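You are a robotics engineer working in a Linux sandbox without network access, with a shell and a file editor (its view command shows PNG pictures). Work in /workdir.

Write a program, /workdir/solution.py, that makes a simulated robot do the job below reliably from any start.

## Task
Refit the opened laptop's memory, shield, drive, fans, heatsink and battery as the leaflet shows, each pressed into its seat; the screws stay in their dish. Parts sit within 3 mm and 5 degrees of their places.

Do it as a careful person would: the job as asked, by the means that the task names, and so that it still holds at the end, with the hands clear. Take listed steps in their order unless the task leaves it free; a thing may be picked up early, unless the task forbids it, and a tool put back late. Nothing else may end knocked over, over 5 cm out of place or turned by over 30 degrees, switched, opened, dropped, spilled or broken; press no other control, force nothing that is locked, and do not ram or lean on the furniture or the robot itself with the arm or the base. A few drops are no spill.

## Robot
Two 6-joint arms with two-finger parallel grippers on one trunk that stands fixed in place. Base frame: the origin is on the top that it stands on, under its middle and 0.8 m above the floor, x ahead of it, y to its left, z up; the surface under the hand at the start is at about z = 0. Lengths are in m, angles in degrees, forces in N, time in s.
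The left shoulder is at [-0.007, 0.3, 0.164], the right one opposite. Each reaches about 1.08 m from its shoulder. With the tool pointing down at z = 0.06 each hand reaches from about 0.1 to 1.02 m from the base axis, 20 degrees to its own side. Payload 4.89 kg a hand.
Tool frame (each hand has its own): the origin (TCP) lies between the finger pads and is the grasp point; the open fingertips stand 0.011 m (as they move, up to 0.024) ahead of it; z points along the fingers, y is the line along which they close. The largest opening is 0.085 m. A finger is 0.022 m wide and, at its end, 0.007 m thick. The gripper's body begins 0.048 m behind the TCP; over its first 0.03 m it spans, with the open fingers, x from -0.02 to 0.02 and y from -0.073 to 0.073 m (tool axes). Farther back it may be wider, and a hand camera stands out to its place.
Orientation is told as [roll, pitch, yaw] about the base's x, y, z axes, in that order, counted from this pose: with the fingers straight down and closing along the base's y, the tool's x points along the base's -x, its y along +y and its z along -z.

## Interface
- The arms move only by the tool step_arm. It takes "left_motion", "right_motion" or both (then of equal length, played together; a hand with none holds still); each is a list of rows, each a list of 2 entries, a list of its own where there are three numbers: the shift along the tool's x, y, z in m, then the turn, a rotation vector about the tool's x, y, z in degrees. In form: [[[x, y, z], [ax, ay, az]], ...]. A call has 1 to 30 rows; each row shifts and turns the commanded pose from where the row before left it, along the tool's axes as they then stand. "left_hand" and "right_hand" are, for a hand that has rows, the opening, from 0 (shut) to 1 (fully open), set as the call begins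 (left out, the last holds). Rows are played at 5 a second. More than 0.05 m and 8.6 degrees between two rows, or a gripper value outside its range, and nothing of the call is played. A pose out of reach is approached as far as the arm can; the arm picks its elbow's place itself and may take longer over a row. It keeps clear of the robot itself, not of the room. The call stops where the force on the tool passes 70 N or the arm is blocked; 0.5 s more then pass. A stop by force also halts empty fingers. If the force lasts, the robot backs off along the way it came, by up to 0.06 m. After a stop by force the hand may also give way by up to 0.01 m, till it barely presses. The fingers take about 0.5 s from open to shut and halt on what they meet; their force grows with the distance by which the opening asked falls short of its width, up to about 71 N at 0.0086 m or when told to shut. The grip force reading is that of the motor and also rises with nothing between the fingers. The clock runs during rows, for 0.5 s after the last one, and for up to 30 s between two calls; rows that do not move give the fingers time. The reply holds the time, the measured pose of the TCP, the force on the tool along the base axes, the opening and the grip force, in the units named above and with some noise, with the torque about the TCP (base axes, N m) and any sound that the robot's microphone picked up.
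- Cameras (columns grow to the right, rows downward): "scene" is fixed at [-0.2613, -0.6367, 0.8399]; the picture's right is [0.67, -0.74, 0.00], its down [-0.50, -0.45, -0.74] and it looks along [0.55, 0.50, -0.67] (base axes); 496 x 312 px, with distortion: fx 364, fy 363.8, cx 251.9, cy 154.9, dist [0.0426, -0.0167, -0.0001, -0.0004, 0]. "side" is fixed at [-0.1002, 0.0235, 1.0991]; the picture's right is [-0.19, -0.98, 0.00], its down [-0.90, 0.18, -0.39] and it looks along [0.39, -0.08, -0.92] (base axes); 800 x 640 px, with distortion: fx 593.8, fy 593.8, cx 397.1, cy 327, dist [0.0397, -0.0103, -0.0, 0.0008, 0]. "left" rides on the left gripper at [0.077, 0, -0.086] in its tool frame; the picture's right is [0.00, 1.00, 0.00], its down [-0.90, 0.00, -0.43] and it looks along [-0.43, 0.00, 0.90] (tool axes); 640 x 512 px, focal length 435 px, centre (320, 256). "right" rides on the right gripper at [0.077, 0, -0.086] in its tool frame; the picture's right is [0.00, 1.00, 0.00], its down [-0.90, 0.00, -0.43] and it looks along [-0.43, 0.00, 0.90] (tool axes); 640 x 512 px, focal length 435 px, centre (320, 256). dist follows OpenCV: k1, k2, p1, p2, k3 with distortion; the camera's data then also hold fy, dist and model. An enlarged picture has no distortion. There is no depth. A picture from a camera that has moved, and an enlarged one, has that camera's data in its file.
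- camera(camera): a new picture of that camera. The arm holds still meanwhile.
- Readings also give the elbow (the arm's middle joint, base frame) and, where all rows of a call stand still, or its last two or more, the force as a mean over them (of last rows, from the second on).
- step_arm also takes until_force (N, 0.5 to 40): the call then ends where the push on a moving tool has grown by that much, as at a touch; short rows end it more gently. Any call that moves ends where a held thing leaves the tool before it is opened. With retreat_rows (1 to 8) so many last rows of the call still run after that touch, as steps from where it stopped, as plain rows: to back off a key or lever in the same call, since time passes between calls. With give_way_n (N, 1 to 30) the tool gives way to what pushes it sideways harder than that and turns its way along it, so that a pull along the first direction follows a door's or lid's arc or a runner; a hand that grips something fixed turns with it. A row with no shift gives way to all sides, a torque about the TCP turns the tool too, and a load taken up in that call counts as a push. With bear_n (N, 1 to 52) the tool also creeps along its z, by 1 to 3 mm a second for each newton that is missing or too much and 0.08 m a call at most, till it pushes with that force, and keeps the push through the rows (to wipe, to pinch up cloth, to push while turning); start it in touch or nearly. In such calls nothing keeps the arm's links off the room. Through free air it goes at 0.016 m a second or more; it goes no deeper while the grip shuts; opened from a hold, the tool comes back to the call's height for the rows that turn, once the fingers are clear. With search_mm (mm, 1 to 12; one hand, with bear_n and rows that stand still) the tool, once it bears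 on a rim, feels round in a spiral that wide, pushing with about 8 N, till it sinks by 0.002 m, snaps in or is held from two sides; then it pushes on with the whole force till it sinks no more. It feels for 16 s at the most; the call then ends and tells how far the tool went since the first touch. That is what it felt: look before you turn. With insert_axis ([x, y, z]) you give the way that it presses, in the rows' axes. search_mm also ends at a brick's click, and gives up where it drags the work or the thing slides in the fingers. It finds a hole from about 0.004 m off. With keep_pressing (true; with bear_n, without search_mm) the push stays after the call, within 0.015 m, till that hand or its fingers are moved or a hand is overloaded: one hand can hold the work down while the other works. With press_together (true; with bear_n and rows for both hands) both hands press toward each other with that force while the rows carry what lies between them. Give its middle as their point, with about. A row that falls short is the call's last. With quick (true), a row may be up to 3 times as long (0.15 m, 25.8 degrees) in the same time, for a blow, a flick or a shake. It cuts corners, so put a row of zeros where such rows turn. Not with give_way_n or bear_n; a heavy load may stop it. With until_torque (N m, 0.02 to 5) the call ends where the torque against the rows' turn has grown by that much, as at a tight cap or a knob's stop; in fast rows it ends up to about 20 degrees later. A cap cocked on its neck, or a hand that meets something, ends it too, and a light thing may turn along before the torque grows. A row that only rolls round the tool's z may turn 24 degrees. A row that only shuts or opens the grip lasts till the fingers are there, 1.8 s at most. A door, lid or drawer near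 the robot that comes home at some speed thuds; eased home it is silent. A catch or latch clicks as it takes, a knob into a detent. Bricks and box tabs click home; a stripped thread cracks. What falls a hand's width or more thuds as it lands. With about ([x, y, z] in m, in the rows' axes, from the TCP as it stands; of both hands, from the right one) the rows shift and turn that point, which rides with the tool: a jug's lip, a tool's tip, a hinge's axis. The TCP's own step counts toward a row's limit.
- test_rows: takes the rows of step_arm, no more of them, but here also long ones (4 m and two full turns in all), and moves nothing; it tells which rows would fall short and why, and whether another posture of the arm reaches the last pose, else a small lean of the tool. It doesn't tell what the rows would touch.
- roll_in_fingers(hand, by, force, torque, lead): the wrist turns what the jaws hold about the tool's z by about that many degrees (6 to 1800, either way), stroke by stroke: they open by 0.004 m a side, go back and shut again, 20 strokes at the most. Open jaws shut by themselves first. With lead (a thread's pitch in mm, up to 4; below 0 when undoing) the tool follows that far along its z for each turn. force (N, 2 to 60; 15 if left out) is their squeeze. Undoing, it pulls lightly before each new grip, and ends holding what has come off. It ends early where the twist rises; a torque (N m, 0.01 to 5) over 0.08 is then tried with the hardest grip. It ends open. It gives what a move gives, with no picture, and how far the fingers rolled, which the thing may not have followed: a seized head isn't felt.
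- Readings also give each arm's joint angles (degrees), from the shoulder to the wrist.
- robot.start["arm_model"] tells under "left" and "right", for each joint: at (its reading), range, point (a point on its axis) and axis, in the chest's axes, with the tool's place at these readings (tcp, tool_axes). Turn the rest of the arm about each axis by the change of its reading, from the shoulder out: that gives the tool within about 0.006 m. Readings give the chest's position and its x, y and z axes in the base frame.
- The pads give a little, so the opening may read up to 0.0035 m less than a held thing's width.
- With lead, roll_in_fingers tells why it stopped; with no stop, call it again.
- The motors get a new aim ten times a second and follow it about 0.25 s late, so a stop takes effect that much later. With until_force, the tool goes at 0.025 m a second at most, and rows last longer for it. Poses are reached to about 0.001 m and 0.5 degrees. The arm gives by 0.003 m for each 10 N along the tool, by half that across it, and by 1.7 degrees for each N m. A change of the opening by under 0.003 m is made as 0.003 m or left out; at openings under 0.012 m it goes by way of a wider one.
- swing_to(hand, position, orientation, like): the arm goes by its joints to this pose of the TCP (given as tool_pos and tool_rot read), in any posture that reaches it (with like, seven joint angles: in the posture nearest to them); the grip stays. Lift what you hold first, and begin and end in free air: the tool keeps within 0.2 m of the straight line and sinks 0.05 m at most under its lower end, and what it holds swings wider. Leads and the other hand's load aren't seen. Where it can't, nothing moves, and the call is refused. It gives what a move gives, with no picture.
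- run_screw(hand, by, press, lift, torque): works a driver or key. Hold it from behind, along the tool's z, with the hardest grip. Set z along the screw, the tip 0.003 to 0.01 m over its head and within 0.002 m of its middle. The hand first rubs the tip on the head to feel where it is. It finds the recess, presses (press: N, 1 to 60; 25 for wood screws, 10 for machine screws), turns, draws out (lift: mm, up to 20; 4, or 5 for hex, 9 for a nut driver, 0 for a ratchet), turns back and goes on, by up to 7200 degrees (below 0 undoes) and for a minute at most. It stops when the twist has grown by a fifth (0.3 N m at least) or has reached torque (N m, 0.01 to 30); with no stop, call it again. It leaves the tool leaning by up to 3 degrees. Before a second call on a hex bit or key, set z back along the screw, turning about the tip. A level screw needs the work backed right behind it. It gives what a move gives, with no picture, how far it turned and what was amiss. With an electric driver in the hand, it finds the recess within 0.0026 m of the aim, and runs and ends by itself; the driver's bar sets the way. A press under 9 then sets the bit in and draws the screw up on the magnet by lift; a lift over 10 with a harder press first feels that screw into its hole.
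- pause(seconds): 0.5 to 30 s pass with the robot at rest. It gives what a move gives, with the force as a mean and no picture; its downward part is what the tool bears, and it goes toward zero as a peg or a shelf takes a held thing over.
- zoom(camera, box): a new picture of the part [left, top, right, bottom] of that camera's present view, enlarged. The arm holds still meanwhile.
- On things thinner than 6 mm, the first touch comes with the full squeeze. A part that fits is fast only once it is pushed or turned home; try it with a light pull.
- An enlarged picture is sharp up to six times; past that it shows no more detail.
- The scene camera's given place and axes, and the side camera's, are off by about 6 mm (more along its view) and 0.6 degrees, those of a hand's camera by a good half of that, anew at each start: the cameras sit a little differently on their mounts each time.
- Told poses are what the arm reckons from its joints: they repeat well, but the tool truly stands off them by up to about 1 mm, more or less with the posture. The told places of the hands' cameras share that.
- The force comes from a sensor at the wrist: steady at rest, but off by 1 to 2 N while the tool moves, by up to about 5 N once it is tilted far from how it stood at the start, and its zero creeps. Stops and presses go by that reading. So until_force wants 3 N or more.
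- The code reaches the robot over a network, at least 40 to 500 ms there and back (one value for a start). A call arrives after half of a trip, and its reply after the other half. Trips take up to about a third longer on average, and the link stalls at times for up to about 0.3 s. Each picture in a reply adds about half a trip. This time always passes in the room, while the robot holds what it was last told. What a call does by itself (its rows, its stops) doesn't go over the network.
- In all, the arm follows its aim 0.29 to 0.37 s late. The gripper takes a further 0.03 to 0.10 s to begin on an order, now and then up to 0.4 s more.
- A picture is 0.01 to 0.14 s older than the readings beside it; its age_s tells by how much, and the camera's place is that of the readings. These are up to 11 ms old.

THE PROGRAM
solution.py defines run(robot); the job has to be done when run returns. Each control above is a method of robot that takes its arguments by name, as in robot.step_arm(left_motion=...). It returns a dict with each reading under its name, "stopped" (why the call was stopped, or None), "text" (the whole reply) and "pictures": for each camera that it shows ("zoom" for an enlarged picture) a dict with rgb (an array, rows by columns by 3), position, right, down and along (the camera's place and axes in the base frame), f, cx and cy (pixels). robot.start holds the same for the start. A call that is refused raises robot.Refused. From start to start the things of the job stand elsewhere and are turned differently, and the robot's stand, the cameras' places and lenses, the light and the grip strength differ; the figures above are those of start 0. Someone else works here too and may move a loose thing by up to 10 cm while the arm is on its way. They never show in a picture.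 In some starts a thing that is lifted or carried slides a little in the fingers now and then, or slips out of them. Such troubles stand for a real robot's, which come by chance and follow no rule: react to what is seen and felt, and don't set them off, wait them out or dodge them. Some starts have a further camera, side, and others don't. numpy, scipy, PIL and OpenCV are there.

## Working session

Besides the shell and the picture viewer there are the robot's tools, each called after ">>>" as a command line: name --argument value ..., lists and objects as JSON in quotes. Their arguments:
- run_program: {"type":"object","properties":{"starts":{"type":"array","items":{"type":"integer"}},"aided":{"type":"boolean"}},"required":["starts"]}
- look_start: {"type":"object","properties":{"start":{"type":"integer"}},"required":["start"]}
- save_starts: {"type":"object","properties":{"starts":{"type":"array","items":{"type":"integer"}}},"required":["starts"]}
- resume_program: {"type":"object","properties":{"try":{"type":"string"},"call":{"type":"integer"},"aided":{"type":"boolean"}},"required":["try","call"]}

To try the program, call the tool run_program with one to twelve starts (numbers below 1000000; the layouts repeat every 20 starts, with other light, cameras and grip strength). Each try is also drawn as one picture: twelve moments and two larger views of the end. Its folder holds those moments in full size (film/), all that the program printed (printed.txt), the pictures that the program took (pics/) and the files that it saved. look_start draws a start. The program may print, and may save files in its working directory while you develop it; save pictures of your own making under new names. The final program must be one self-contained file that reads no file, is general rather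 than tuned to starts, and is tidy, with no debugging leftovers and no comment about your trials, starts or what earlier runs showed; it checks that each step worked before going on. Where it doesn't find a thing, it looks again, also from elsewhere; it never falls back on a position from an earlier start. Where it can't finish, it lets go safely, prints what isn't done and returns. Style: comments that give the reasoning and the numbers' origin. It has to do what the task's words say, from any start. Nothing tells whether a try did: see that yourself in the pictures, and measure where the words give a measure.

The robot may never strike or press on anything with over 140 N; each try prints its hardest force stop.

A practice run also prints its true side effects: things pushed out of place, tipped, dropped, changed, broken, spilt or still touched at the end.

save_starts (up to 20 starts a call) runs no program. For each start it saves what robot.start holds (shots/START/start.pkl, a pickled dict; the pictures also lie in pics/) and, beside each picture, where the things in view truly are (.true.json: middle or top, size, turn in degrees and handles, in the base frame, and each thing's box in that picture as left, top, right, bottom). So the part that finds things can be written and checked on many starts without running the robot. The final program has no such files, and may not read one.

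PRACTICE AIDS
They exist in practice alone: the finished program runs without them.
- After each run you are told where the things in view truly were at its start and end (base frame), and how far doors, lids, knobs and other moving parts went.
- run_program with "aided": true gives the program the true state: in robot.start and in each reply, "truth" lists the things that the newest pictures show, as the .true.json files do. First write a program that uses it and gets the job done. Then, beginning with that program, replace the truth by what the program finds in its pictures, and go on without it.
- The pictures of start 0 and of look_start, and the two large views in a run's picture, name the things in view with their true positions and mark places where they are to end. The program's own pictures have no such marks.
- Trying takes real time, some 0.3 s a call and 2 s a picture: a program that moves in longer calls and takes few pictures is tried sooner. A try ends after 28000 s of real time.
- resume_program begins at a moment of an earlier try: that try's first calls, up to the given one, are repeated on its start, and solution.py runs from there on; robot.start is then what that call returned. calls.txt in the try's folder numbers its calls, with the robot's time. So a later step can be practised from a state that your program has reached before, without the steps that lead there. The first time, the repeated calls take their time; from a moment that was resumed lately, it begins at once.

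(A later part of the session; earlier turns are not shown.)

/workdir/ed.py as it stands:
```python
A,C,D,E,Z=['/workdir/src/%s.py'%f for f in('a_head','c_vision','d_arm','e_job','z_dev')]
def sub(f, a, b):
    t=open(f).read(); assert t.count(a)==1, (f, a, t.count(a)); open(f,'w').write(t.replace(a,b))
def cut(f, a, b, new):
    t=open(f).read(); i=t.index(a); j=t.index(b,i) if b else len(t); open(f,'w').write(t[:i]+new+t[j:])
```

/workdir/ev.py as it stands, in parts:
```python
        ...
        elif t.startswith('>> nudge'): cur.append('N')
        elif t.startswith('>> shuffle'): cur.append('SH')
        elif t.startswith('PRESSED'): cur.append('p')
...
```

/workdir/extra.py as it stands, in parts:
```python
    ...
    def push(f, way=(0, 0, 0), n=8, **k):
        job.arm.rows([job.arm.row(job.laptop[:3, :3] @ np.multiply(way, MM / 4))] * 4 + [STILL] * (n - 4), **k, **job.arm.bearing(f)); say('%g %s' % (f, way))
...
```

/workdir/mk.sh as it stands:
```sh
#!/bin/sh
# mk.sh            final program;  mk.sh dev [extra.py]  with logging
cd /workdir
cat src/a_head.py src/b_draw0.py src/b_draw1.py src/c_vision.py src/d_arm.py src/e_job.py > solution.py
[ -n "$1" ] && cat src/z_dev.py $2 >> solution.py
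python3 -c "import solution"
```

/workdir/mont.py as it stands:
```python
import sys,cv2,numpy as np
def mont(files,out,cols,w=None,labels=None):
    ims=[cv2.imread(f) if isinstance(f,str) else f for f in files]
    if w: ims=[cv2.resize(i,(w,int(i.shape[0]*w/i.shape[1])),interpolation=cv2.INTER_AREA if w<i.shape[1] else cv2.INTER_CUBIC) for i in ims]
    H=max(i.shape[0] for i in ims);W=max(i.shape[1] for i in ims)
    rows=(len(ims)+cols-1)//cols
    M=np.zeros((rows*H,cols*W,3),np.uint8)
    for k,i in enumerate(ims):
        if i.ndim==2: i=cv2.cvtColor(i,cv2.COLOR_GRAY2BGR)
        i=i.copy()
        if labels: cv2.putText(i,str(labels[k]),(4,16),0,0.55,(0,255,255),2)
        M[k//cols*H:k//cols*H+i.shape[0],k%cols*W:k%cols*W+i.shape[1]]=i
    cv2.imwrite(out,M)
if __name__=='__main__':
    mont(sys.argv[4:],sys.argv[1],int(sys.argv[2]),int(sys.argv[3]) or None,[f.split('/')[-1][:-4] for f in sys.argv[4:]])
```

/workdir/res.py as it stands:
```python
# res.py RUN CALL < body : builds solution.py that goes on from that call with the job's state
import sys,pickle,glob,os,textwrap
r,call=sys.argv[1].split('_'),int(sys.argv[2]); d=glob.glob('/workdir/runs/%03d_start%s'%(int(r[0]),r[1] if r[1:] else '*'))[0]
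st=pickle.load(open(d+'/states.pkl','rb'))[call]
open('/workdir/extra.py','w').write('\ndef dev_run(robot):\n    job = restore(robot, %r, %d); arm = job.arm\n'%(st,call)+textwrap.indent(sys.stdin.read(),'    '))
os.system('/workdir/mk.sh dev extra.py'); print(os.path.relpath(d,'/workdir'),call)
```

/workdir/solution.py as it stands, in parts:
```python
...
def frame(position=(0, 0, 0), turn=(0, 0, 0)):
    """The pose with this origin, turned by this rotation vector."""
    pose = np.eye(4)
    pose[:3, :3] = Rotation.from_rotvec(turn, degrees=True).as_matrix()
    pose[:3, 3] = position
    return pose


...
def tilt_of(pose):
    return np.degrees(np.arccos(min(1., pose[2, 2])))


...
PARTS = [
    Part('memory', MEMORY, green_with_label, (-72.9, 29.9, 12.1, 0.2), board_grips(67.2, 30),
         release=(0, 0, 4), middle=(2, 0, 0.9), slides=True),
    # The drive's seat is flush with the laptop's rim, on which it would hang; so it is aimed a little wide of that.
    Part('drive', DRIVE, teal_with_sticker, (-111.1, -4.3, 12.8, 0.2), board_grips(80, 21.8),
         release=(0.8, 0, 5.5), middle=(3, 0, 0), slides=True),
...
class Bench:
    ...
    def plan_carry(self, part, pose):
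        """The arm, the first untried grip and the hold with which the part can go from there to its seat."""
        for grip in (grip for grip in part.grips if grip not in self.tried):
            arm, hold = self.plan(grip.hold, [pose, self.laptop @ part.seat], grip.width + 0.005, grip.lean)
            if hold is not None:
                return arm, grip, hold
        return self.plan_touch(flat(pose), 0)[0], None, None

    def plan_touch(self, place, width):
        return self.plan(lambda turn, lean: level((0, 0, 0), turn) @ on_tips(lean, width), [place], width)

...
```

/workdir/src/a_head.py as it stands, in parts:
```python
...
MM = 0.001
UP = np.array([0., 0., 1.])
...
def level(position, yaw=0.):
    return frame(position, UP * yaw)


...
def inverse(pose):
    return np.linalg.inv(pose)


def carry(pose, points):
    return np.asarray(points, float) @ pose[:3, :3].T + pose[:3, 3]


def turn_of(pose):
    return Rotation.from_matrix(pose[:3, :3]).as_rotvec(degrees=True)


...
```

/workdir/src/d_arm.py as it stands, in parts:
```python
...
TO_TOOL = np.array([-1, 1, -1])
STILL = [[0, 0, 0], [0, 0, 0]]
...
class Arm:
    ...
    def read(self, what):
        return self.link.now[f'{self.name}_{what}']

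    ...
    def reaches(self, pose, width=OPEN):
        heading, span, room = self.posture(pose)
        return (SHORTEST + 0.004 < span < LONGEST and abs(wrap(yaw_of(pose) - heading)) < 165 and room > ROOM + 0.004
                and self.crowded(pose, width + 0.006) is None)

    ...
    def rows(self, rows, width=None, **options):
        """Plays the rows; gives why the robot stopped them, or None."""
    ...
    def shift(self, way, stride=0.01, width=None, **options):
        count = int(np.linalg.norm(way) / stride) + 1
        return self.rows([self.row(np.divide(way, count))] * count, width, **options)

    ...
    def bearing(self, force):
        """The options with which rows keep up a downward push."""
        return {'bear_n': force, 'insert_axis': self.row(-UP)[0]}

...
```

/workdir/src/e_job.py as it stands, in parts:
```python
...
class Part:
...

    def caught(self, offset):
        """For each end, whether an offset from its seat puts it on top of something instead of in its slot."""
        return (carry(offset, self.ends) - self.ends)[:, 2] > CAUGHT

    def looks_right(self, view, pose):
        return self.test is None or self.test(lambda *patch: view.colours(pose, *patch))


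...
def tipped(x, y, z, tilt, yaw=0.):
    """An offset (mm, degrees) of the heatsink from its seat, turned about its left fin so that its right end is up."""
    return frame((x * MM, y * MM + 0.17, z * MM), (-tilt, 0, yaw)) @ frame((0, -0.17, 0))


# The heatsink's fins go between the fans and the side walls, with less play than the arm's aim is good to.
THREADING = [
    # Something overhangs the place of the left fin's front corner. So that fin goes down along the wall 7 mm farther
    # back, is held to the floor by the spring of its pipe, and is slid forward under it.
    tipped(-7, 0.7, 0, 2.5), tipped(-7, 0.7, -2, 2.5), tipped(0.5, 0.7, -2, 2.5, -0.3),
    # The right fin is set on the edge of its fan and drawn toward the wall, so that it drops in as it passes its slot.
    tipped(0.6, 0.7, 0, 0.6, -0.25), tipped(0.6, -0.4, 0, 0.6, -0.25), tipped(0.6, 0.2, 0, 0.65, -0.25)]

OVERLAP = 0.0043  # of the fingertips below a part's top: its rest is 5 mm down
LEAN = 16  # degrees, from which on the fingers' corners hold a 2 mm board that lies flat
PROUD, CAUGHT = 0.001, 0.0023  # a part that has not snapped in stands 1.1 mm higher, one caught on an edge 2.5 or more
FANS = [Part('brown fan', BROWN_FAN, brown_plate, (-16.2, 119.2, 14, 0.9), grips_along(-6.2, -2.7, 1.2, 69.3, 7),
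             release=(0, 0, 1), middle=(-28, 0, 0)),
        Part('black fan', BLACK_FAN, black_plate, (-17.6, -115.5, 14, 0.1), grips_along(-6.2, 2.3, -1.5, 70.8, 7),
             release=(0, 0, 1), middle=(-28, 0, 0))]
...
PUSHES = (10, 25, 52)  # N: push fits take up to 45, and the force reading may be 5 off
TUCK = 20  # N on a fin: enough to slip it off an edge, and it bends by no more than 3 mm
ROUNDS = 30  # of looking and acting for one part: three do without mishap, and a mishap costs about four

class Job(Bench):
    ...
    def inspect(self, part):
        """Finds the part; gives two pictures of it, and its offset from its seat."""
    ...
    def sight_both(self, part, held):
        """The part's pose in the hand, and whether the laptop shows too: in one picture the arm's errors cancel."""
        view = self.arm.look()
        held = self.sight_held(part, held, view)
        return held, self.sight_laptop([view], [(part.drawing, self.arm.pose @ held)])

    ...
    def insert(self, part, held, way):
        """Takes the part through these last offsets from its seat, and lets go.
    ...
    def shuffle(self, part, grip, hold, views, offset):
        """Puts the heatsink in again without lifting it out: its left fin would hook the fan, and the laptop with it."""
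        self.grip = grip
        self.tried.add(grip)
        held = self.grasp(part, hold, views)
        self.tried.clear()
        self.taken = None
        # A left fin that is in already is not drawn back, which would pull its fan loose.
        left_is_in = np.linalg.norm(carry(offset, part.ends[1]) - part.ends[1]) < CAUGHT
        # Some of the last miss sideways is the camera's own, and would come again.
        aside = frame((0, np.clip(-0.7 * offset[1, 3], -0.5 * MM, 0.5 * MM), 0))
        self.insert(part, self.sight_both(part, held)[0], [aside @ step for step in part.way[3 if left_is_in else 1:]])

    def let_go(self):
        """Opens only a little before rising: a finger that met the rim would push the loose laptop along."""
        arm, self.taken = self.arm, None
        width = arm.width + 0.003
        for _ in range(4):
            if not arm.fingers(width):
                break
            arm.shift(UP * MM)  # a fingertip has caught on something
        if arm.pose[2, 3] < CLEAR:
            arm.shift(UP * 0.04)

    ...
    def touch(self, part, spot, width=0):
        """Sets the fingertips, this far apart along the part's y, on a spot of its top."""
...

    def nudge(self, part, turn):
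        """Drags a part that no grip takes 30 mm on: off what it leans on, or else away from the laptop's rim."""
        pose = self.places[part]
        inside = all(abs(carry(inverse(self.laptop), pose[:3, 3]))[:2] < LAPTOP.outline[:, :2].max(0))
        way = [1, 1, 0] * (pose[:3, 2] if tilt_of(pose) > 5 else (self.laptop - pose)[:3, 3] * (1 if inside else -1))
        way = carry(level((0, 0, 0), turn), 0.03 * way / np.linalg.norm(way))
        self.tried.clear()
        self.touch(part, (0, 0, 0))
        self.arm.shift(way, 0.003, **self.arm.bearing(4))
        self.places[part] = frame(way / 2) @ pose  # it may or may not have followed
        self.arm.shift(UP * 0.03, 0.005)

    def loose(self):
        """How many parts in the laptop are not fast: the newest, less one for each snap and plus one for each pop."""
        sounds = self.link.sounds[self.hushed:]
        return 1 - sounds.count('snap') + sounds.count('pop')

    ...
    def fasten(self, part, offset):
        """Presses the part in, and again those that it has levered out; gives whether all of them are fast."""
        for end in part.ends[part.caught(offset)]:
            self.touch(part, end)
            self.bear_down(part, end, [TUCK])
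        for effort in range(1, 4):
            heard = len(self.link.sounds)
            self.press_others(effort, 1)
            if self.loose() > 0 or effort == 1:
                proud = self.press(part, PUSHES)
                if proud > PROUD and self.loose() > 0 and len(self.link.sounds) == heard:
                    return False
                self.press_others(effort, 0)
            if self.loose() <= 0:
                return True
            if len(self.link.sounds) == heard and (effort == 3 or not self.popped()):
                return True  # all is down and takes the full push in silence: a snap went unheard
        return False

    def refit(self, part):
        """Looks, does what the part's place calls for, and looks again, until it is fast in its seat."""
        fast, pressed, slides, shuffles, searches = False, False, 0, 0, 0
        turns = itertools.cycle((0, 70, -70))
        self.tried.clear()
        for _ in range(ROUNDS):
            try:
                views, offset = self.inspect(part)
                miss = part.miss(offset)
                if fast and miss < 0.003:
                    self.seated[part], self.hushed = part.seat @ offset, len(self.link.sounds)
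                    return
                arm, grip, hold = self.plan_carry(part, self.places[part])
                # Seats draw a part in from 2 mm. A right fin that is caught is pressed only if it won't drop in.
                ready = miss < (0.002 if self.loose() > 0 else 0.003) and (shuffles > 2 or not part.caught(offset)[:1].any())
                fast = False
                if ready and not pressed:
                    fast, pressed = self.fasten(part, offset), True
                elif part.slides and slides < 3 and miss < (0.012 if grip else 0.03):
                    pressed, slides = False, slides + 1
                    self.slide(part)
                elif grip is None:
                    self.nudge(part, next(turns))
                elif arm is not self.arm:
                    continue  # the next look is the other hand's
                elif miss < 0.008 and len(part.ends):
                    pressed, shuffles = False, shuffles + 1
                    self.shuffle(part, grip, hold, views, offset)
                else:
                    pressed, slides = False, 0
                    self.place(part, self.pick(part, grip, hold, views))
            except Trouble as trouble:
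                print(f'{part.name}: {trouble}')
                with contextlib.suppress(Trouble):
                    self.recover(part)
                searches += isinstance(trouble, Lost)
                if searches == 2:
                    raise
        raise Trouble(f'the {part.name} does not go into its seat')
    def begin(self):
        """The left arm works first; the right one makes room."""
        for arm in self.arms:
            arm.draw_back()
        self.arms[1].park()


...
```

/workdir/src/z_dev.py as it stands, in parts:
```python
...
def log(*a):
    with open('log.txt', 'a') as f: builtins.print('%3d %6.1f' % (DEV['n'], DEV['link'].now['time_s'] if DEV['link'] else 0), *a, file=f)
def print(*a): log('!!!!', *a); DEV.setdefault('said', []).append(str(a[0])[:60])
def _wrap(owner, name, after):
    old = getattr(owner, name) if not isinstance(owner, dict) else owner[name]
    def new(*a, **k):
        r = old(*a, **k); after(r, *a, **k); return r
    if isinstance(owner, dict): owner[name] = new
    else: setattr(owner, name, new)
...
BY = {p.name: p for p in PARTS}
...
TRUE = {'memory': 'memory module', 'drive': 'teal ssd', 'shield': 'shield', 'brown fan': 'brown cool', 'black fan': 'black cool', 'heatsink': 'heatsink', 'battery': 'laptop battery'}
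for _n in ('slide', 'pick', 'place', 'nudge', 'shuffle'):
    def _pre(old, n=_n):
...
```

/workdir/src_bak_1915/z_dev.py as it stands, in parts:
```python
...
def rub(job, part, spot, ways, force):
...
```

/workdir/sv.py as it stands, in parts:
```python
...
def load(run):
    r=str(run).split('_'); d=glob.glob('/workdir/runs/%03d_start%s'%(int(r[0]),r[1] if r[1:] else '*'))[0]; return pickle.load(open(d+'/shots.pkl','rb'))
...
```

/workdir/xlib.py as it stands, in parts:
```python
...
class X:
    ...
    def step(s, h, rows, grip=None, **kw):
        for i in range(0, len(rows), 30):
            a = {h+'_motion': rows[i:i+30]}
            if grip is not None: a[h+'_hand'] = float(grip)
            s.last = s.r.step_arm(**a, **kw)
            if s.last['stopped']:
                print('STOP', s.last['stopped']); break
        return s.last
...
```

```bash
cd /workdir && for r in 090 092 094 097; do f=$(ls -d runs/${r}_start*/ | head -1); echo "== $r"; grep -A6 '^THREADING' $f/solution.py | grep tipped | cut -c1-150; sed -n '/^def dev_run/,$p' $f/solution.py | grep -n 'tipped' | cut -c1-200; done; grep -h CYCLE runs/097_start*/log.txt | cut -c17-130 | grep -v 'fans' | sort | head -90
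```

```text
== 090
8:            H.way = [tipped(-6, 0.4, 2.5), tipped(-6, 0.2, 2.5), tipped(x, 0.2, 2.5), tipped(x, y, 1.4)]
== 092
17:            H.way = [tipped(-6, y0, 2.5), tipped(-6, y0, 2.5), tipped(ox, y0, 2.5), tipped(0, y, 2.2, yaw), tipped(0, y, tilt, yaw)]
== 094
== 097
   pressL  [y-0.71 Lx-0.9 z2.5 Rx-0.1 z0.7 p-0.0]
   pressL  [y-0.72 Lx-0.4 z4.1 Rx-1.5 z4.1 p-0.5]
   pressL  [y-0.72 Lx-1.4 z4.1 Rx-0.1 z4.5 p-0.7]
   pressL  [y-0.73 Lx-0.6 z1.8 Rx-0.6 z4.1 p-1.0]
   pressL  [y-0.75 Lx-0.5 z1.8 Rx-0.6 z4.9 p-0.7]
   pressL  [y-0.76 Lx0.2 z1.8 Rx-1.8 z4.8 p-1.0]
   pressL  [y-1.09 Lx3.0 z4.2 Rx0.1 z0.1 p0.1]
   pressL  [y0.15 Lx0.4 z1.6 Rx-0.6 z0.3 p0.2]
   pressL  [y0.26 Lx-0.5 z1.3 Rx0.1 z0.7 p0.0]
   pressL  [y0.44 Lx0.1 z1.5 Rx-0.1 z0.6 p0.2]
 FAST True s [y0.01 Lx-0.3 z0.2 Rx0.2 z-0.6 p0.1]
 FAST True s [y0.03 Lx-0.0 z-0.2 Rx-0.0 z-0.7 p0.0]
 FAST True sps [y-0.09 Lx-1.0 z2.8 Rx0.2 z-0.8 p-0.4]
 FAST True ss [y-0.06 Lx-0.1 z0.2 Rx-0.1 z-0.3 p-0.2]
 FAST True ss [y0.04 Lx-1.1 z2.8 Rx0.4 z-1.0 p-0.3]
 FAST True ss [y0.07 Lx-0.2 z-0.1 Rx0.2 z-0.6 p0.0]
 full  z12.2 F[-1.0, 0.6, 3.1]  [y-0.44 Lx-0.7 z3.4 Rx0.1 z0.4 p0.0] loose 1
 full  z12.4 F[-0.1, 0.3, 2.5]  [y-0.59 Lx-0.5 z2.9 Rx-0.1 z0.6 p0.0] loose 1
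 full  z13.8 F[-1.2, -0.1, 4.0]  [y0.04 Lx5.0 z6.4 Rx-0.2 z4.7 p0.3] loose 1
 full  z14.3 F[-1.7, 6.3, 3.1]  [y-0.18 Lx-0.1 z1.2 Rx-0.4 z0.6 p0.1] loose 1
 full p z12.0 F[-1.0, 0.9, 0.0] s [y-1.13 Lx4.1 z2.8 Rx0.0 z0.0 p0.1] loose 1
 full p z12.3 F[-1.4, 3.1, 0.4]  [y0.20 Lx0.4 z1.6 Rx-0.2 z0.7 p0.2] loose 2
 full p z12.6 F[0.5, -0.7, -0.2]  [y-0.40 Lx-0.8 z3.4 Rx0.3 z0.4 p0.1] loose 2
 full p z13.1 F[1.6, 1.3, 4.8] s [y-0.83 Lx10.8 z6.8 Rx-17.5 z7.5 p-1.2] loose 1
 full p z15.2 F[-0.9, -0.2, 4.9]  [y-0.83 Lx5.4 z1.7 Rx-1.4 z5.1 p-0.8] loose 2
 long  z11.9 F[0.6, 0.2, 1.0]  [y-0.47 Lx-0.5 z3.9 Rx0.1 z0.1 p-0.1] loose 1
 long  z12.8 F[0.8, 2.2, -0.3]  [y-0.38 Lx-0.5 z1.5 Rx0.3 z0.3 p0.1] loose 2
 long  z15.9 F[-0.9, 2.4, 5.7]  [y-0.18 Lx-0.6 z1.9 Rx0.3 z4.5 p-0.7] loose 1
 long p z14.5 F[-0.6, 4.6, 7.4]  [y-0.06 Lx0.2 z1.7 Rx-0.4 z4.3 p-0.6] loose 2
 long pps z14.5 F[-3.5, -3.2, 1.2]  [y-0.21 Lx-1.4 z3.2 Rx-0.5 z4.4 p-1.1] loose 2
 long ps z11.6 F[-0.2, -0.8, -1.8]  [y-0.52 Lx-1.0 z4.3 Rx-0.3 z0.6 p-0.1] loose 1
 long s z12.5 F[-1.0, -1.4, -1.3]  [y-0.48 Lx-1.1 z2.8 Rx-0.1 z3.1 p-0.4] loose 1
 long s z13.6 F[0.6, -0.7, 0.9]  [y-0.03 Lx0.4 z1.4 Rx0.2 z0.3 p0.2] loose 1
 short  z12.5 F[0.1, -0.7, 2.5]  [y0.31 Lx0.6 z1.7 Rx-0.8 z0.5 p0.1] loose 2
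 short  z12.6 F[-0.9, 5.4, 6.0]  [y-0.23 Lx-0.3 z1.9 Rx0.7 z4.5 p-0.9] loose 1
 short  z12.7 F[-0.5, 1.4, 5.4]  [y-0.19 Lx0.2 z1.9 Rx0.1 z4.6 p-0.7] loose 1
 short  z12.8 F[-2.0, -2.8, -0.9]  [y-0.78 Lx0.0 z2.7 Rx-0.8 z0.5 p-0.1] loose 2
 short  z12.8 F[0.3, -1.8, 0.5]  [y-0.80 Lx-0.7 z2.4 Rx-0.0 z0.5 p-0.1] loose 1
 short  z13.0 F[-0.3, -0.6, 3.2]  [y-0.79 Lx2.1 z4.0 Rx-1.2 z4.6 p-0.2] loose 2
 short  z13.1 F[-1.0, 1.0, 6.2]  [y-0.08 Lx-0.3 z2.7 Rx0.5 z4.5 p-0.3] loose 1
 short  z13.2 F[0.2, 1.6, 0.1]  [y0.09 Lx-0.7 z3.2 Rx-0.7 z0.5 p0.0] loose 2
 short  z13.3 F[0.5, -1.0, 4.2]  [y-0.76 Lx3.6 z1.8 Rx-2.0 z4.9 p-0.7] loose 2
 short  z13.8 F[-1.0, 1.0, -0.6]  [y0.21 Lx0.7 z1.4 Rx-0.2 z0.3 p0.0] loose 2
 short  z13.8 F[1.1, 0.7, 5.1]  [y-0.22 Lx0.1 z2.1 Rx0.2 z4.5 p-0.7] loose 1
 short  z14.2 F[-0.2, -1.2, -1.5]  [y0.30 Lx0.5 z1.6 Rx-0.8 z0.6 p0.2] loose 2
 short p z13.0 F[-0.6, -1.3, -1.3]  [y-0.40 Lx-0.2 z4.0 Rx-0.7 z0.7 p-0.5] loose 2
 short p z13.7 F[-1.1, 0.3, -0.6]  [y-0.35 Lx-0.1 z1.5 Rx0.4 z0.5 p0.1] loose 2
 short p z13.7 F[0.4, 1.0, 0.6]  [y0.03 Lx0.5 z1.3 Rx-1.1 z0.4 p0.2] loose 2
 short pps z12.8 F[-0.6, 0.8, -0.4]  [y0.22 Lx0.7 z1.3 Rx-0.4 z0.5 p0.0] loose 2
 short sp z13.3 F[0.0, -0.4, 4.4]  [y-0.81 Lx4.2 z1.7 Rx-1.5 z4.9 p-0.5] loose 2
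 trouble the heatsink is not between the fingers
```

```bash
cd /workdir && cp -r src src_bak_0700 && python3 - <<'EOF'
from ed import *
cut(E, "THREADING = [", "OVERLAP = 0.0043", '''THREADING = [
    # Something overhangs the place of the left fin's front corner. So that fin goes down along the wall 7 mm farther
    # back, is held to the floor by the spring of its pipe, and is slid forward under it.
    tipped(-7, 1, 0, 2.5), tipped(-7, 1, -2, 2.5), tipped(0.5, 1, -2, 2.5, -0.3),
    # The right fin is only laid on the edge of its fan, 5 mm up, and is rubbed into its slot afterwards.
    tipped(0.6, 0.9, -1, 1, -0.25)]

''')
cut(E, "    def caught(self, offset):", "    def looks_right", '''    def caught(self, offset):
        """For the right and the left end, whether an offset from its seat puts it on top of something."""
        return (carry(offset, self.ends) - self.ends)[:, 2] > CAUGHT if len(self.ends) else (False, False)

''')
cut(E, "        # A left fin that is in already is not drawn back", "    def let_go", '''        # The right fin is lifted first: drawn along in its slot, it would turn the fan and drag the laptop.
        # A left fin that is in already is not drawn back, which would pull its fan loose.
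        left_is_in = np.linalg.norm(carry(offset, part.ends[1]) - part.ends[1]) < CAUGHT
        _, back, forward, down = part.way
        self.insert(part, self.sight_both(part, held)[0], [forward, down] if left_is_in else [forward, back, forward, down])

''')
sub(E, "    def nudge(self, part, turn):", '''    def rub(self, part):
        """Circles with the fingertips on the right fin until it drops off the edge of its fan into its slot."""
        self.touch(part, part.ends[0])
        self.arm.rows([STILL] * 3, search_mm=3, **self.arm.bearing(15))
        self.arm.push(2)
        self.arm.shift(UP * 0.03, 0.005)

    def nudge(self, part, turn):''')
cut(E, "        for end in part.ends[part.caught(offset)]:", "            heard = len(self.link.sounds)", '''        if part.caught(offset)[1]:  # pictures often show the left fin too high, so it is felt for
            self.touch(part, part.ends[1])
            proud = self.proud(part, part.ends[1])
            self.arm.shift(UP * 0.03, 0.005)
            if proud > 2 * PROUD:
                return False
        for effort in EFFORTS:
''')
cut(E, "TUCK = 20", "ROUNDS = ", '''EFFORTS = (1, 2, 3) + 6 * (1,)  # how many of those the neighbours get: tight ones may unseat each other for a while
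''')
cut(E, "        fast, pressed, slides, shuffles, searches", "        turns = ", '''        fast, pressed, slides, rubs, searches = False, False, 0, 0, 0
''')
cut(E, "                # Seats draw a part in from 2 mm.", "                elif part.slides and slides < 3", '''                hung, fast = part.caught(offset)[0], False
                if hung and miss < 0.003 and rubs < 2:
                    pressed, rubs = False, rubs + 1
                    self.rub(part)
                elif not (hung or pressed) and miss < (0.002 if self.loose() > 0 else 0.003):  # seats draw it in from there
                    fast, pressed = self.fasten(part, offset), True
''')
sub(E, "pressed, shuffles = False, shuffles + 1", "pressed, rubs = False, 0")
sub(E, "                    pressed, slides = False, 0\n", "                    pressed, slides, rubs = False, 0, 0\n")
sub(Z, "for _n in ('slide', 'pick', 'place', 'nudge', 'shuffle'):", "_wrap(Job, 'proud', lambda r, job, part, spot: abs(spot[1]) > 0.1 and log('FELT %.1f' % (r * 1000)))\nfor _n in ('slide', 'pick', 'place', 'nudge', 'shuffle', 'rub'):")
EOF
sed -i "s/        elif t.startswith('>> shuffle'): cur.append('SH')/&\n        elif t.startswith('>> rub'): cur.append('R')\n        elif t.startswith('FELT'): cur.append('L'+t[5:])/" ev.py
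cat > exp.py <<'EOF'

def dev_run(robot):
    job = Job(robot)
    job.begin()
    for part in FANS + [BY['heatsink']]: job.refit(part)
EOF
./mk.sh dev exp.py; sed -n '/def fasten/,/def begin/p' src/e_job.py; grep -n "Short" runs/109_start44/log.txt | head; sed -n '1,400p' runs/109_start44/calls.txt | tail -n 5 | cut -c1-200
```

```text
    def fasten(self, part, offset):
        """Presses the part in, and again those that it has levered out; gives whether all of them are fast."""
        if part.caught(offset)[1]:  # pictures often show the left fin too high, so it is felt for
            self.touch(part, part.ends[1])
            proud = self.proud(part, part.ends[1])
            self.arm.shift(UP * 0.03, 0.005)
            if proud > 2 * PROUD:
                return False
        for effort in EFFORTS:
            heard = len(self.link.sounds)
            self.press_others(effort, 1)
            if self.loose() > 0 or effort == 1:
                proud = self.press(part, PUSHES)
                if proud > PROUD and self.loose() > 0 and len(self.link.sounds) == heard:
                    return False
                self.press_others(effort, 0)
            if self.loose() <= 0:
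                return True
            if len(self.link.sounds) == heard and (effort == 3 or not self.popped()):
                return True  # all is down and takes the full push in silence: a snap went unheard
        return False

    def refit(self, part):
        """Looks, does what the part's place calls for, and looks again, until it is fast in its seat."""
        fast, pressed, slides, rubs, searches = False, False, 0, 0, 0
        turns = itertools.cycle((0, 70, -70))
        self.tried.clear()
        for _ in range(ROUNDS):
            try:
                views, offset = self.inspect(part)
                miss = part.miss(offset)
                if fast and miss < 0.003:
                    self.seated[part], self.hushed = part.seat @ offset, len(self.link.sounds)
                    return
                arm, grip, hold = self.plan_carry(part, self.places[part])
                hung, fast = part.caught(offset)[0], False
                if hung and miss < 0.003 and rubs < 2:
                    pressed, rubs = False, rubs + 1
                    self.rub(part)
                elif not (hung or pressed) and miss < (0.002 if self.loose() > 0 else 0.003):  # seats draw it in from there
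                    fast, pressed = self.fasten(part, offset), True
                elif part.slides and slides < 3 and miss < (0.012 if grip else 0.03):
                    pressed, slides = False, slides + 1
                    self.slide(part)
                elif grip is None:
                    self.nudge(part, next(turns))
                elif arm is not self.arm:
                    continue  # the next look is the other hand's
                elif miss < 0.008 and len(part.ends):
                    pressed, rubs = False, 0
                    self.shuffle(part, grip, hold, views, offset)
                else:
                    pressed, slides, rubs = False, 0, 0
                    self.place(part, self.pick(part, grip, hold, views))
            except Trouble as trouble:
                print(f'{part.name}: {trouble}')
                with contextlib.suppress(Trouble):
                    self.recover(part)
                searches += isinstance(trouble, Lost)
                if searches == 2:
                    raise
        raise Trouble(f'the {part.name} does not go into its seat')

    def begin(self):
17:    raise Short(f'the {self.name} hand fell short')
18:<run_path>.Short: the left hand fell short
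32:    raise Short(f'the {self.name} hand fell short')
33:<run_path>.Short: the left hand fell short
396 864.3 s step_arm
397 867.0 s step_arm
398 869.7 s step_arm
399 872.2 s step_arm
400 873.8 s step_arm
```

```bash
cd /workdir && sed -n 6,36p runs/109_start44/log.txt | cut -c1-200; tail -n 8 runs/109_start44/calls.txt; python3 - <<'EOF'
import pickle,numpy as np
from dv import *
S=pickle.load(open('runs/109_start44/shots.pkl','rb'))
for n,s in S.items():
    T=s['hand']; print(n,s['arm'],T[:3,3],Rotation.from_matrix(T[:3,:3]).as_euler('xyz',degrees=True))
EOF
```

```text
539 1197.3   locate BLACK_FAN [537, 539] (281.76 -413.79 14.10 | -1.17 0.53 -1.63) 0.82 moved (-0.05 -0.30 0.10 | -1.16 0.54 -2.02)
539 1197.3   locate LAPTOP [537, 539] (299.29 -298.26 -0.03 | 0.03 0.06 0.07) 0.70 moved (-0.03 -0.25 -0.15 | -0.02 0.07 -0.02)
539 1197.3  INSPECT black fan left (-0.07 -0.00 0.17 | -1.19 0.47 -1.80)
539 1197.3    TRUE black cooling fan [0.274, -0.407, 0.011] -92.0 0 [0.008, 0.014]
542 1203.6 Traceback (most recent call last):
  File "solution.py", line 593, in move
    self.follow(self.way_to(goal, width or self.width, stride, 0.02, 0.02), width, **options)
    ~~~~~~~~~~~^^^^^^^^^^^^^^^^^^^^^^^^^^^^^^^^^^^^^^^^^^^^^^^^^^^^^^^^^^^^^^^^^^^^^^^^^^^^^^
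  File "solution.py", line 1436, in follow
    return _follow(arm, poses, width, **k)
  File "solution.py", line 559, in follow
    raise Short(f'the {self.name} hand fell short')
<run_path>.Short: the left hand fell short

During handling of the above exception, another exception occurred:

Traceback (most recent call last):
  File "solution.py", line 602, in travel
    self.move(goal, width, stride)
    ~~~~~~~~~^^^^^^^^^^^^^^^^^^^^^
  File "solution.py", line 595, in move
    self.follow(self.way_to(goal, width or self.width, stride, 0.06, 0), width, **options)
    ~~~~~~~~~~~^^^^^^^^^^^^^^^^^^^^^^^^^^^^^^^^^^^^^^^^^^^^^^^^^^^^^^^^^^^^^^^^^^^^^^^^^^^
  File "solution.py", line 1436, in follow
    return _follow(arm, poses, width, **k)
  File "solution.py", line 559, in follow
    raise Short(f'the {self.name} hand fell short')
<run_path>.Short: the left hand fell short

535 1191.2 s step_arm
536 1193.5 s step_arm
537 1194.0 s camera
538 1197.3 s step_arm
539 1197.8 s camera
540 1201.0 s step_arm
541 1202.3 s step_arm
542 1203.6 s step_arm
537 left [ 0.318 -0.398  0.11 ] [-0.1  4.1 24.8]
539 left [ 0.29  -0.417  0.116] [  0.  -11.8 -25.3]
```

```bash
cd /workdir && sed -n '/    def plan(self/,/def plan_carry/p' src/e_job.py; (cat hx.txt; cat <<'EOF'
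job.places[K] = job.laptop @ job.seated[K]; job.inspect(K)
try: job.touch(K, np.multiply((-37, -6, 0), MM))
except Trouble as t: builtins.print(t)
builtins.print(arm.read('tool_pos'), arm.read('tool_rot'), arm.width, job.link.now['right_joint angles'])
arm.shift(UP * 0.03)
for y in (-0.40, -0.42, -0.44):
  for z in (0.038, 0.058, 0.09):
    out = []
    for x in (0.228, 0.234, 0.24, 0.246, 0.252, 0.258):
        goal = level((x, y, z)); step = inverse(arm.pose) @ goal
        r = robot.test_rows(left_motion=[[(TO_TOOL * step[:3, 3]).tolist(), (TO_TOOL * turn_of(step)).tolist()]])
        out.append('%s%s' % ('.' if 'short' not in r['text'] or 'no row' in r['text'] or 'none' in r['text'] else 'X', '+' if arm.reaches(goal, 0) else '-'))
        if x == 0.228 and z == 0.058 or x == 0.258 and y == -0.4 and z == 0.09: builtins.print(r['text'][:260])
    builtins.print(y, z, *out)
EOF
) | python3 res.py 98_44 523
```

```text
    def plan(self, hold, poses, width, least=0):
        """The arm, and its hold(turn, lean), that reach a part at all these poses with the least lean; or no hold."""
        options = []
        for arm, turn in itertools.product(self.arms, (0, 180)):
            for lean in (side * lean for lean in range(least, 33, 2) for side in (-1, 1)):
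                hands = [steadied(pose) @ hold(turn, lean) for pose in poses]
                if all(tilt_of(hand) < 45 and arm.reaches(raised(hand, height), width)
                       for hand in hands for height in (0, 0.035, 0.07)):
                    # With the camera on the robot's side of the hand it stays clear of the leaflet.
                    behind = sum(max(0, abs(yaw_of(hand)) - 100) for hand in hands)
                    cost = abs(lean) + 6 * (arm is not self.arm) + 0.2 * behind + 5 * (turn != 0)
                    options.append((cost, arm, hold(turn, lean)))
                    break
        return min(options, key=lambda option: option[0])[1:] if options else (self.arm, None)

    def plan_carry(self, part, pose):
runs/098_start44 523
```

>>> resume_program --try "runs/098_start44" --call 523 --aided true

```text
start 44: the program ran to its end; ended at 1208 s after 63 calls; force stops 0; side effects: none; picture: runs/110_start44/film.png
truly, at the start (base frame, m): memory module middle [0.235, 0.12, 0.016], turned -90.0 degrees; memory shield middle [0.17, 0.12, 0.013], turned -90.0 degrees; teal ssd middle [0.203, 0.025, 0.016], turned 0.0 degrees; brown cooling fan middle [0.191, 0.317, 0.018], turned -90.0 degrees; black cooling fan middle [0.195, 0.227, 0.018], turned -90.0 degrees; heatsink middle [0.342, 0.181, 0.016], turned -90.0 degrees; laptop battery middle [0.474, -0.43, 0.005], turned -90.0 degrees; red antenna lead middle [0.362, -0.503, 0.045], turned to 150.0 degrees (shut 0.0, open 150.0); laptop leaflet middle [0.58, -0.044, 0.133], turned -90.0 degrees; bit magnetiser middle [0.435, -0.021, 0.01], turned -90.0 degrees; red screwdriver middle [0.33, -0.062, 0.007], turned 98.0 degrees; usb board ribbon cable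 middle [0.331, -0.38, 0.009], turned to -0.0 degrees (shut 0.0, open 50.0); white antenna lead middle [0.271, -0.104, 0.005], turned to 0.0 degrees (shut 0.0, open 150.0); laptop parts rest middle [0.265, 0.175, 0.008], turned -90.0 degrees; sensor ribbon cable middle [0.327, -0.35, 0.01], turned to -0.0 degrees (shut 0.0, open 50.0); steel tweezers middle [0.323, -0.537, 0.005], turned -90.0 degrees
truly, at the end (base frame, m): memory shield middle [0.224, -0.269, 0.012], turned -90.0 degrees; teal ssd middle [0.189, -0.303, 0.012], turned -90.0 degrees; brown cooling fan middle [0.271, -0.182, 0.011], turned -90.0 degrees; black cooling fan middle [0.274, -0.407, 0.011], turned -92.0 degrees; heatsink middle [0.262, -0.3, 0.011], turned -90.0 degrees; laptop battery middle [0.474, -0.43, 0.005], turned -90.0 degrees; right fan wheel middle [0.282, -0.414, 0.011], turned to -0.2 degrees (shut 0.0, open 360.0); usb board connector latch middle [0.314, -0.379, 0.012], turned to -0.0 degrees (shut 0.0, open 90.0); usb board ribbon cable middle [0.331, -0.38, 0.009], turned to -0.0 degrees (shut 0.0, open 50.0); sensor connector latch middle [0.315, -0.35, 0.012], turned to -0.0 degrees (shut 0.0, open 90.0); backlight connector latch middle [0.315, -0.339, 0.012], turned to -0.0 degrees (shut 0.0, open 90.0); sensor ribbon cable middle [0.327, -0.35, 0.01], turned to 0.0 degrees (shut 0.0, open 50.0); backlight ribbon cable middle [0.326, -0.339, 0.01], turned to -0.0 degrees (shut 0.0, open 50.0); red antenna lead middle [0.362, -0.503, 0.045], turned to 150.0 degrees (shut 0.0, open 150.0); keyboard connector latch middle [0.314, -0.314, 0.012], turned to -0.0 degrees (shut 0.0, open 90.0); opened laptop middle [0.298, -0.3, 0.012], turned -90.0 degrees
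truly, parts that move: red antenna lead turns from 0 (shut) to 150 (open) degrees: 150 at the start, 150 to 150 on the way, 150 at the end; usb board ribbon cable turns from 0 (shut) to 50 (open) degrees: -0 at the start, -0 to -0 on the way, -0 at the end; white antenna lead turns from 0 (shut) to 150 (open) degrees: 0 at the start, 0 to 0 on the way, 0 at the end; sensor ribbon cable turns from 0 (shut) to 50 (open) degrees: -0 at the start, -0 to -0 on the way, 0 at the end; right fan wheel turns from 0 (shut) to 360 (open) degrees: -0.2 at the start, -0.2 to -0.2 on the way, -0.2 at the end; keyboard connector latch turns from 0 (shut) to 90 (open) degrees: -0 at the start, -0 to -0 on the way, -0 at the end; laptop lid turns from 0 (shut) to 135 (open) degrees: -0 at the start, -0 to -0 on the way, -0 at the end; keyboard ribbon cable turns from 0 (shut) to 50 (open) degrees: -0 at the start, -0 to -0 on the way, -0 at the end
the left hand fell short
[0.2445, -0.4194, 0.0848] [-0.1, 0.1, -1.5] 0.0 [-165.0, -7.8, 0.0, 107.1, 99.6, 90.4, -16.9]
-0.4 0.038 X- X- X+ .+ .+ .+
left hand would fall short: row 1 (row 1: the arm would meet the other arm; short by 0.047 m and 1.0 degrees; no clear posture reaches the last pose from here; it does with the tool turned by [-15.0, 0.0, 0.0] degrees about the base axes)
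-0.4 0.058 X- X- X+ .+ .+ .+
every row is in reach
-0.4 0.09 X- X- .+ .+ .+ .+
-0.42 0.038 X- X- X+ .+ .+ .+
left hand would fall short: row 1 (row 1: the arm would meet the other arm; short by 0.046 m and 1.0 degrees; no clear posture reaches the last pose from here; it does with the tool turned by [-11.0, 11.0, 0.0] degrees about the base axes)
-0.42 0.058 X- X- X+ .+ .+ .+
-0.42 0.09 X- X- X+ .+ .+ .+
-0.44 0.038 X- X- X+ X+ .+ .+
left hand would fall short: row 1 (row 1: the arm would meet the other arm; short by 0.05 m and 1.0 degrees; no clear posture reaches the last pose from here; it does with the tool turned by [-11.0, 11.0, 0.0] degrees about the base axes)
-0.44 0.058 X- X- X- X+ .+ .+
-0.44 0.09 X- X- X- .+ .+ .-
real 41 s; 0 troubles; ssssspsppsssp 5 seated
```

```bash
cd /workdir && ./mk.sh dev && cat > t_berth.py <<'EOF'
import solution as s, numpy as np, pickle, types
from solution import *
st=pickle.load(open('shots/0/start.pkl','rb'))
for name,(x,y) in dict(A=(0.3,-0.3),A2=(0.29,-0.3),B=(0.35,0.05),C=(0.3,0.3),C2=(0.29,0.3)).items():
  for berth in (0.1,0.105,0.11,0.115,0.12):
    s.BERTH=berth
    job=Job(types.SimpleNamespace(start=st)); job.laptop=level((x,y,0)); out=[]
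    for p in PARTS:
        a,g,h=job.plan_carry(p,job.laptop@p.seat); a2,h2=job.plan_touch(job.laptop@p.seat@frame(p.middle),0)
        out.append('%s %s/%s'%(p.name[:5],'--' if g is None else '%s%d:%d'%(a.name[0],p.grips.index(g),round(tilt_of(h))),'--' if h2 is None else '%s%d'%(a2.name[0],round(tilt_of(h2)))))
    print(name,berth,*out,sep='  ')
EOF
python3 t_berth.py
```

```text
Traceback (most recent call last):
  File "/workdir/t_berth.py", line 11, in <module>
    print(name,berth,*out,sep='  ')
    ~~~~~^^^^^^^^^^^^^^^^^^^^^^^^^^
TypeError: print() got an unexpected keyword argument 'sep'
```

```bash
cd /workdir && ./mk.sh && python3 t_berth.py
```

```text
A  0.1  memor l0:0/l0  drive l0:0/l0  shiel l0:0/l0  brown l0:0/l0  black l0:0/l0  heats l0:0/l0  batte l0:0/l0
A  0.105  memor l0:0/l0  drive l0:0/l0  shiel l0:0/l0  brown l0:0/l0  black l0:0/l0  heats l0:0/l0  batte l0:0/l0
A  0.11  memor l0:0/l0  drive l0:0/l0  shiel l0:0/l0  brown l0:0/l0  black l0:0/l0  heats l0:0/l0  batte l0:0/l0
A  0.115  memor l0:0/l0  drive l0:0/l0  shiel l0:0/l0  brown l0:0/l0  black l0:0/l2  heats l0:0/l0  batte l0:0/l0
A  0.12  memor l0:0/l0  drive l0:0/l0  shiel l0:0/l0  brown l0:0/l0  black l0:0/l2  heats l0:0/l0  batte l0:0/l0
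A2  0.1  memor l0:0/l0  drive l0:0/l0  shiel l0:0/l0  brown l0:0/l0  black l0:0/l0  heats l0:0/l0  batte l0:0/l0
A2  0.105  memor l0:0/l0  drive l0:0/l0  shiel l0:0/l0  brown l0:0/l0  black l0:0/l0  heats l0:0/l0  batte l0:0/l0
A2  0.11  memor l0:0/l0  drive l0:0/l0  shiel l0:0/l0  brown l0:0/l0  black l0:0/l2  heats l0:0/l0  batte l0:0/l0
A2  0.115  memor l0:0/l0  drive l0:0/l0  shiel l0:0/l0  brown l0:0/l0  black l0:0/l12  heats l0:10/l0  batte l0:0/l0
A2  0.12  memor l0:0/l0  drive l0:0/l0  shiel l0:0/l0  brown l0:0/l0  black l0:0/l14  heats l0:22/l0  batte l0:0/l0
B  0.1  memor l0:0/l0  drive l0:0/l0  shiel l0:0/l0  brown l0:0/l0  black l0:0/l0  heats l0:0/l0  batte l0:0/l0
B  0.105  memor l0:0/l0  drive l0:0/l0  shiel l0:0/l0  brown l0:0/l0  black l0:0/l0  heats l0:0/l0  batte l0:0/l0
B  0.11  memor l0:0/l0  drive l0:0/l0  shiel l0:0/l0  brown l0:0/l0  black l0:0/l0  heats l0:0/l0  batte l0:0/l0
B  0.115  memor l0:0/l0  drive l0:0/l0  shiel l0:0/l0  brown l0:0/l0  black l0:0/l0  heats l0:0/l0  batte l0:0/l0
B  0.12  memor l0:0/l0  drive l0:0/l0  shiel l0:0/l0  brown l0:0/l0  black l0:0/l0  heats l0:0/l0  batte l0:0/l0
C  0.1  memor r0:0/r0  drive r0:0/r0  shiel r0:0/r0  brown r0:0/r0  black l0:0/l0  heats l0:2/l6  batte l0:0/l0
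C  0.105  memor r0:0/r0  drive r0:0/r0  shiel r0:0/r0  brown r0:0/r0  black l0:0/l0  heats l0:2/l6  batte l0:0/l0
C  0.11  memor r0:0/r0  drive r0:0/r0  shiel r0:0/r0  brown r0:0/r0  black l0:0/l0  heats l0:2/l6  batte l0:0/l0
C  0.115  memor r0:0/r0  drive r0:0/r0  shiel r0:0/r0  brown r0:0/r0  black l0:0/l0  heats l0:2/l6  batte l0:0/l0
C  0.12  memor r0:0/r0  drive r0:0/r0  shiel r0:0/r0  brown r0:0/r2  black l0:0/l0  heats l0:2/l6  batte l0:0/l0
C2  0.1  memor r0:0/r0  drive r0:0/r0  shiel r0:0/r0  brown r0:0/r0  black l0:0/l0  heats l0:4/r0  batte l0:0/l0
C2  0.105  memor r0:0/r0  drive r0:0/r0  shiel r0:0/r0  brown r0:0/r0  black l0:0/l0  heats l0:4/r0  batte l0:0/l0
C2  0.11  memor r0:0/r0  drive r0:0/r0  shiel r0:0/r0  brown r0:0/r2  black l0:0/l0  heats l0:4/r0  batte l0:0/l0
C2  0.115  memor r0:0/r0  drive r0:0/r0  shiel r0:0/r0  brown r0:0/r10  black l0:0/l0  heats l0:4/r0  batte l0:0/l0
C2  0.12  memor r0:0/r0  drive r0:0/r0  shiel r0:2/r2  brown r0:0/r12  black l0:0/l0  heats l0:4/r0  batte l0:0/l0
```

```bash
cd /workdir && ls && wc -l src/* && cat mk.sh && grep -n BERTH src/*.py
```

```text
__pycache__
ba.py
drops.py
dv.py
e1.py
e10.py
e11.py
e12.py
e13.py
e14.py
e2.py
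e3.py
e4.py
e5.py
e6.py
e7.py
e8.py
e9.py
ed.py
ev.py
exp.py
extra.py
first.txt
fs.py
fy.py
goon.py
hm.py
hs.py
hx.txt
last.sh
lg.sh
log.txt
mem.txt
mk.sh
mk1.py
mk2.py
mk3.py
mont.py
mv.py
old_dev.py
olib.py
or2.py
ortho.py
pics
po.pkl
pth.py
rb.py
res.py
rf.py
rf1.py
rf2.py
rf3.py
rf4.py
rf5.py
rk.py
rm.py
rubs.txt
runs
shots
solution.py
src
src_bak_0100
src_bak_0320
src_bak_0500
src_bak_0700
src_bak_1040
src_bak_1915
src_bak_2030
src_bak_2100
st_land.py
start0
sv.py
sweep.txt
t1.py
t2.py
t3.py
t4.pkl
t4.py
t5.py
t6.py
t7.py
t8.py
t_berth.py
t_fans.py
t_foot.py
t_full.py
t_sh.py
t_share.py
t_spot.py
t_stick.py
t_stick2.py
t_stick3.py
tab.py
v
xlib.py
zm.py
zs.txt
   99 src/a_head.py
   45 src/b_draw0.py
  106 src/b_draw1.py
  175 src/c_vision.py
  251 src/d_arm.py
  671 src/e_job.py
  165 src/m0.py
  112 src/z_dev.py
 1624 total
#!/bin/sh
# mk.sh            final program;  mk.sh dev [extra.py]  with logging
cd /workdir
cat src/a_head.py src/b_draw0.py src/b_draw1.py src/c_vision.py src/d_arm.py src/e_job.py > solution.py
[ -n "$1" ] && cat src/z_dev.py $2 >> solution.py
python3 -c "import solution"
src/d_arm.py:11:BERTH = 0.1  # the robot keeps a hand's camera and knuckles this far from the middle of a column or shoulder
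src/d_arm.py:95:            if np.linalg.norm(hand[:, None] - body.reshape(-1, 3), axis=2).min() < BERTH + margin:
```

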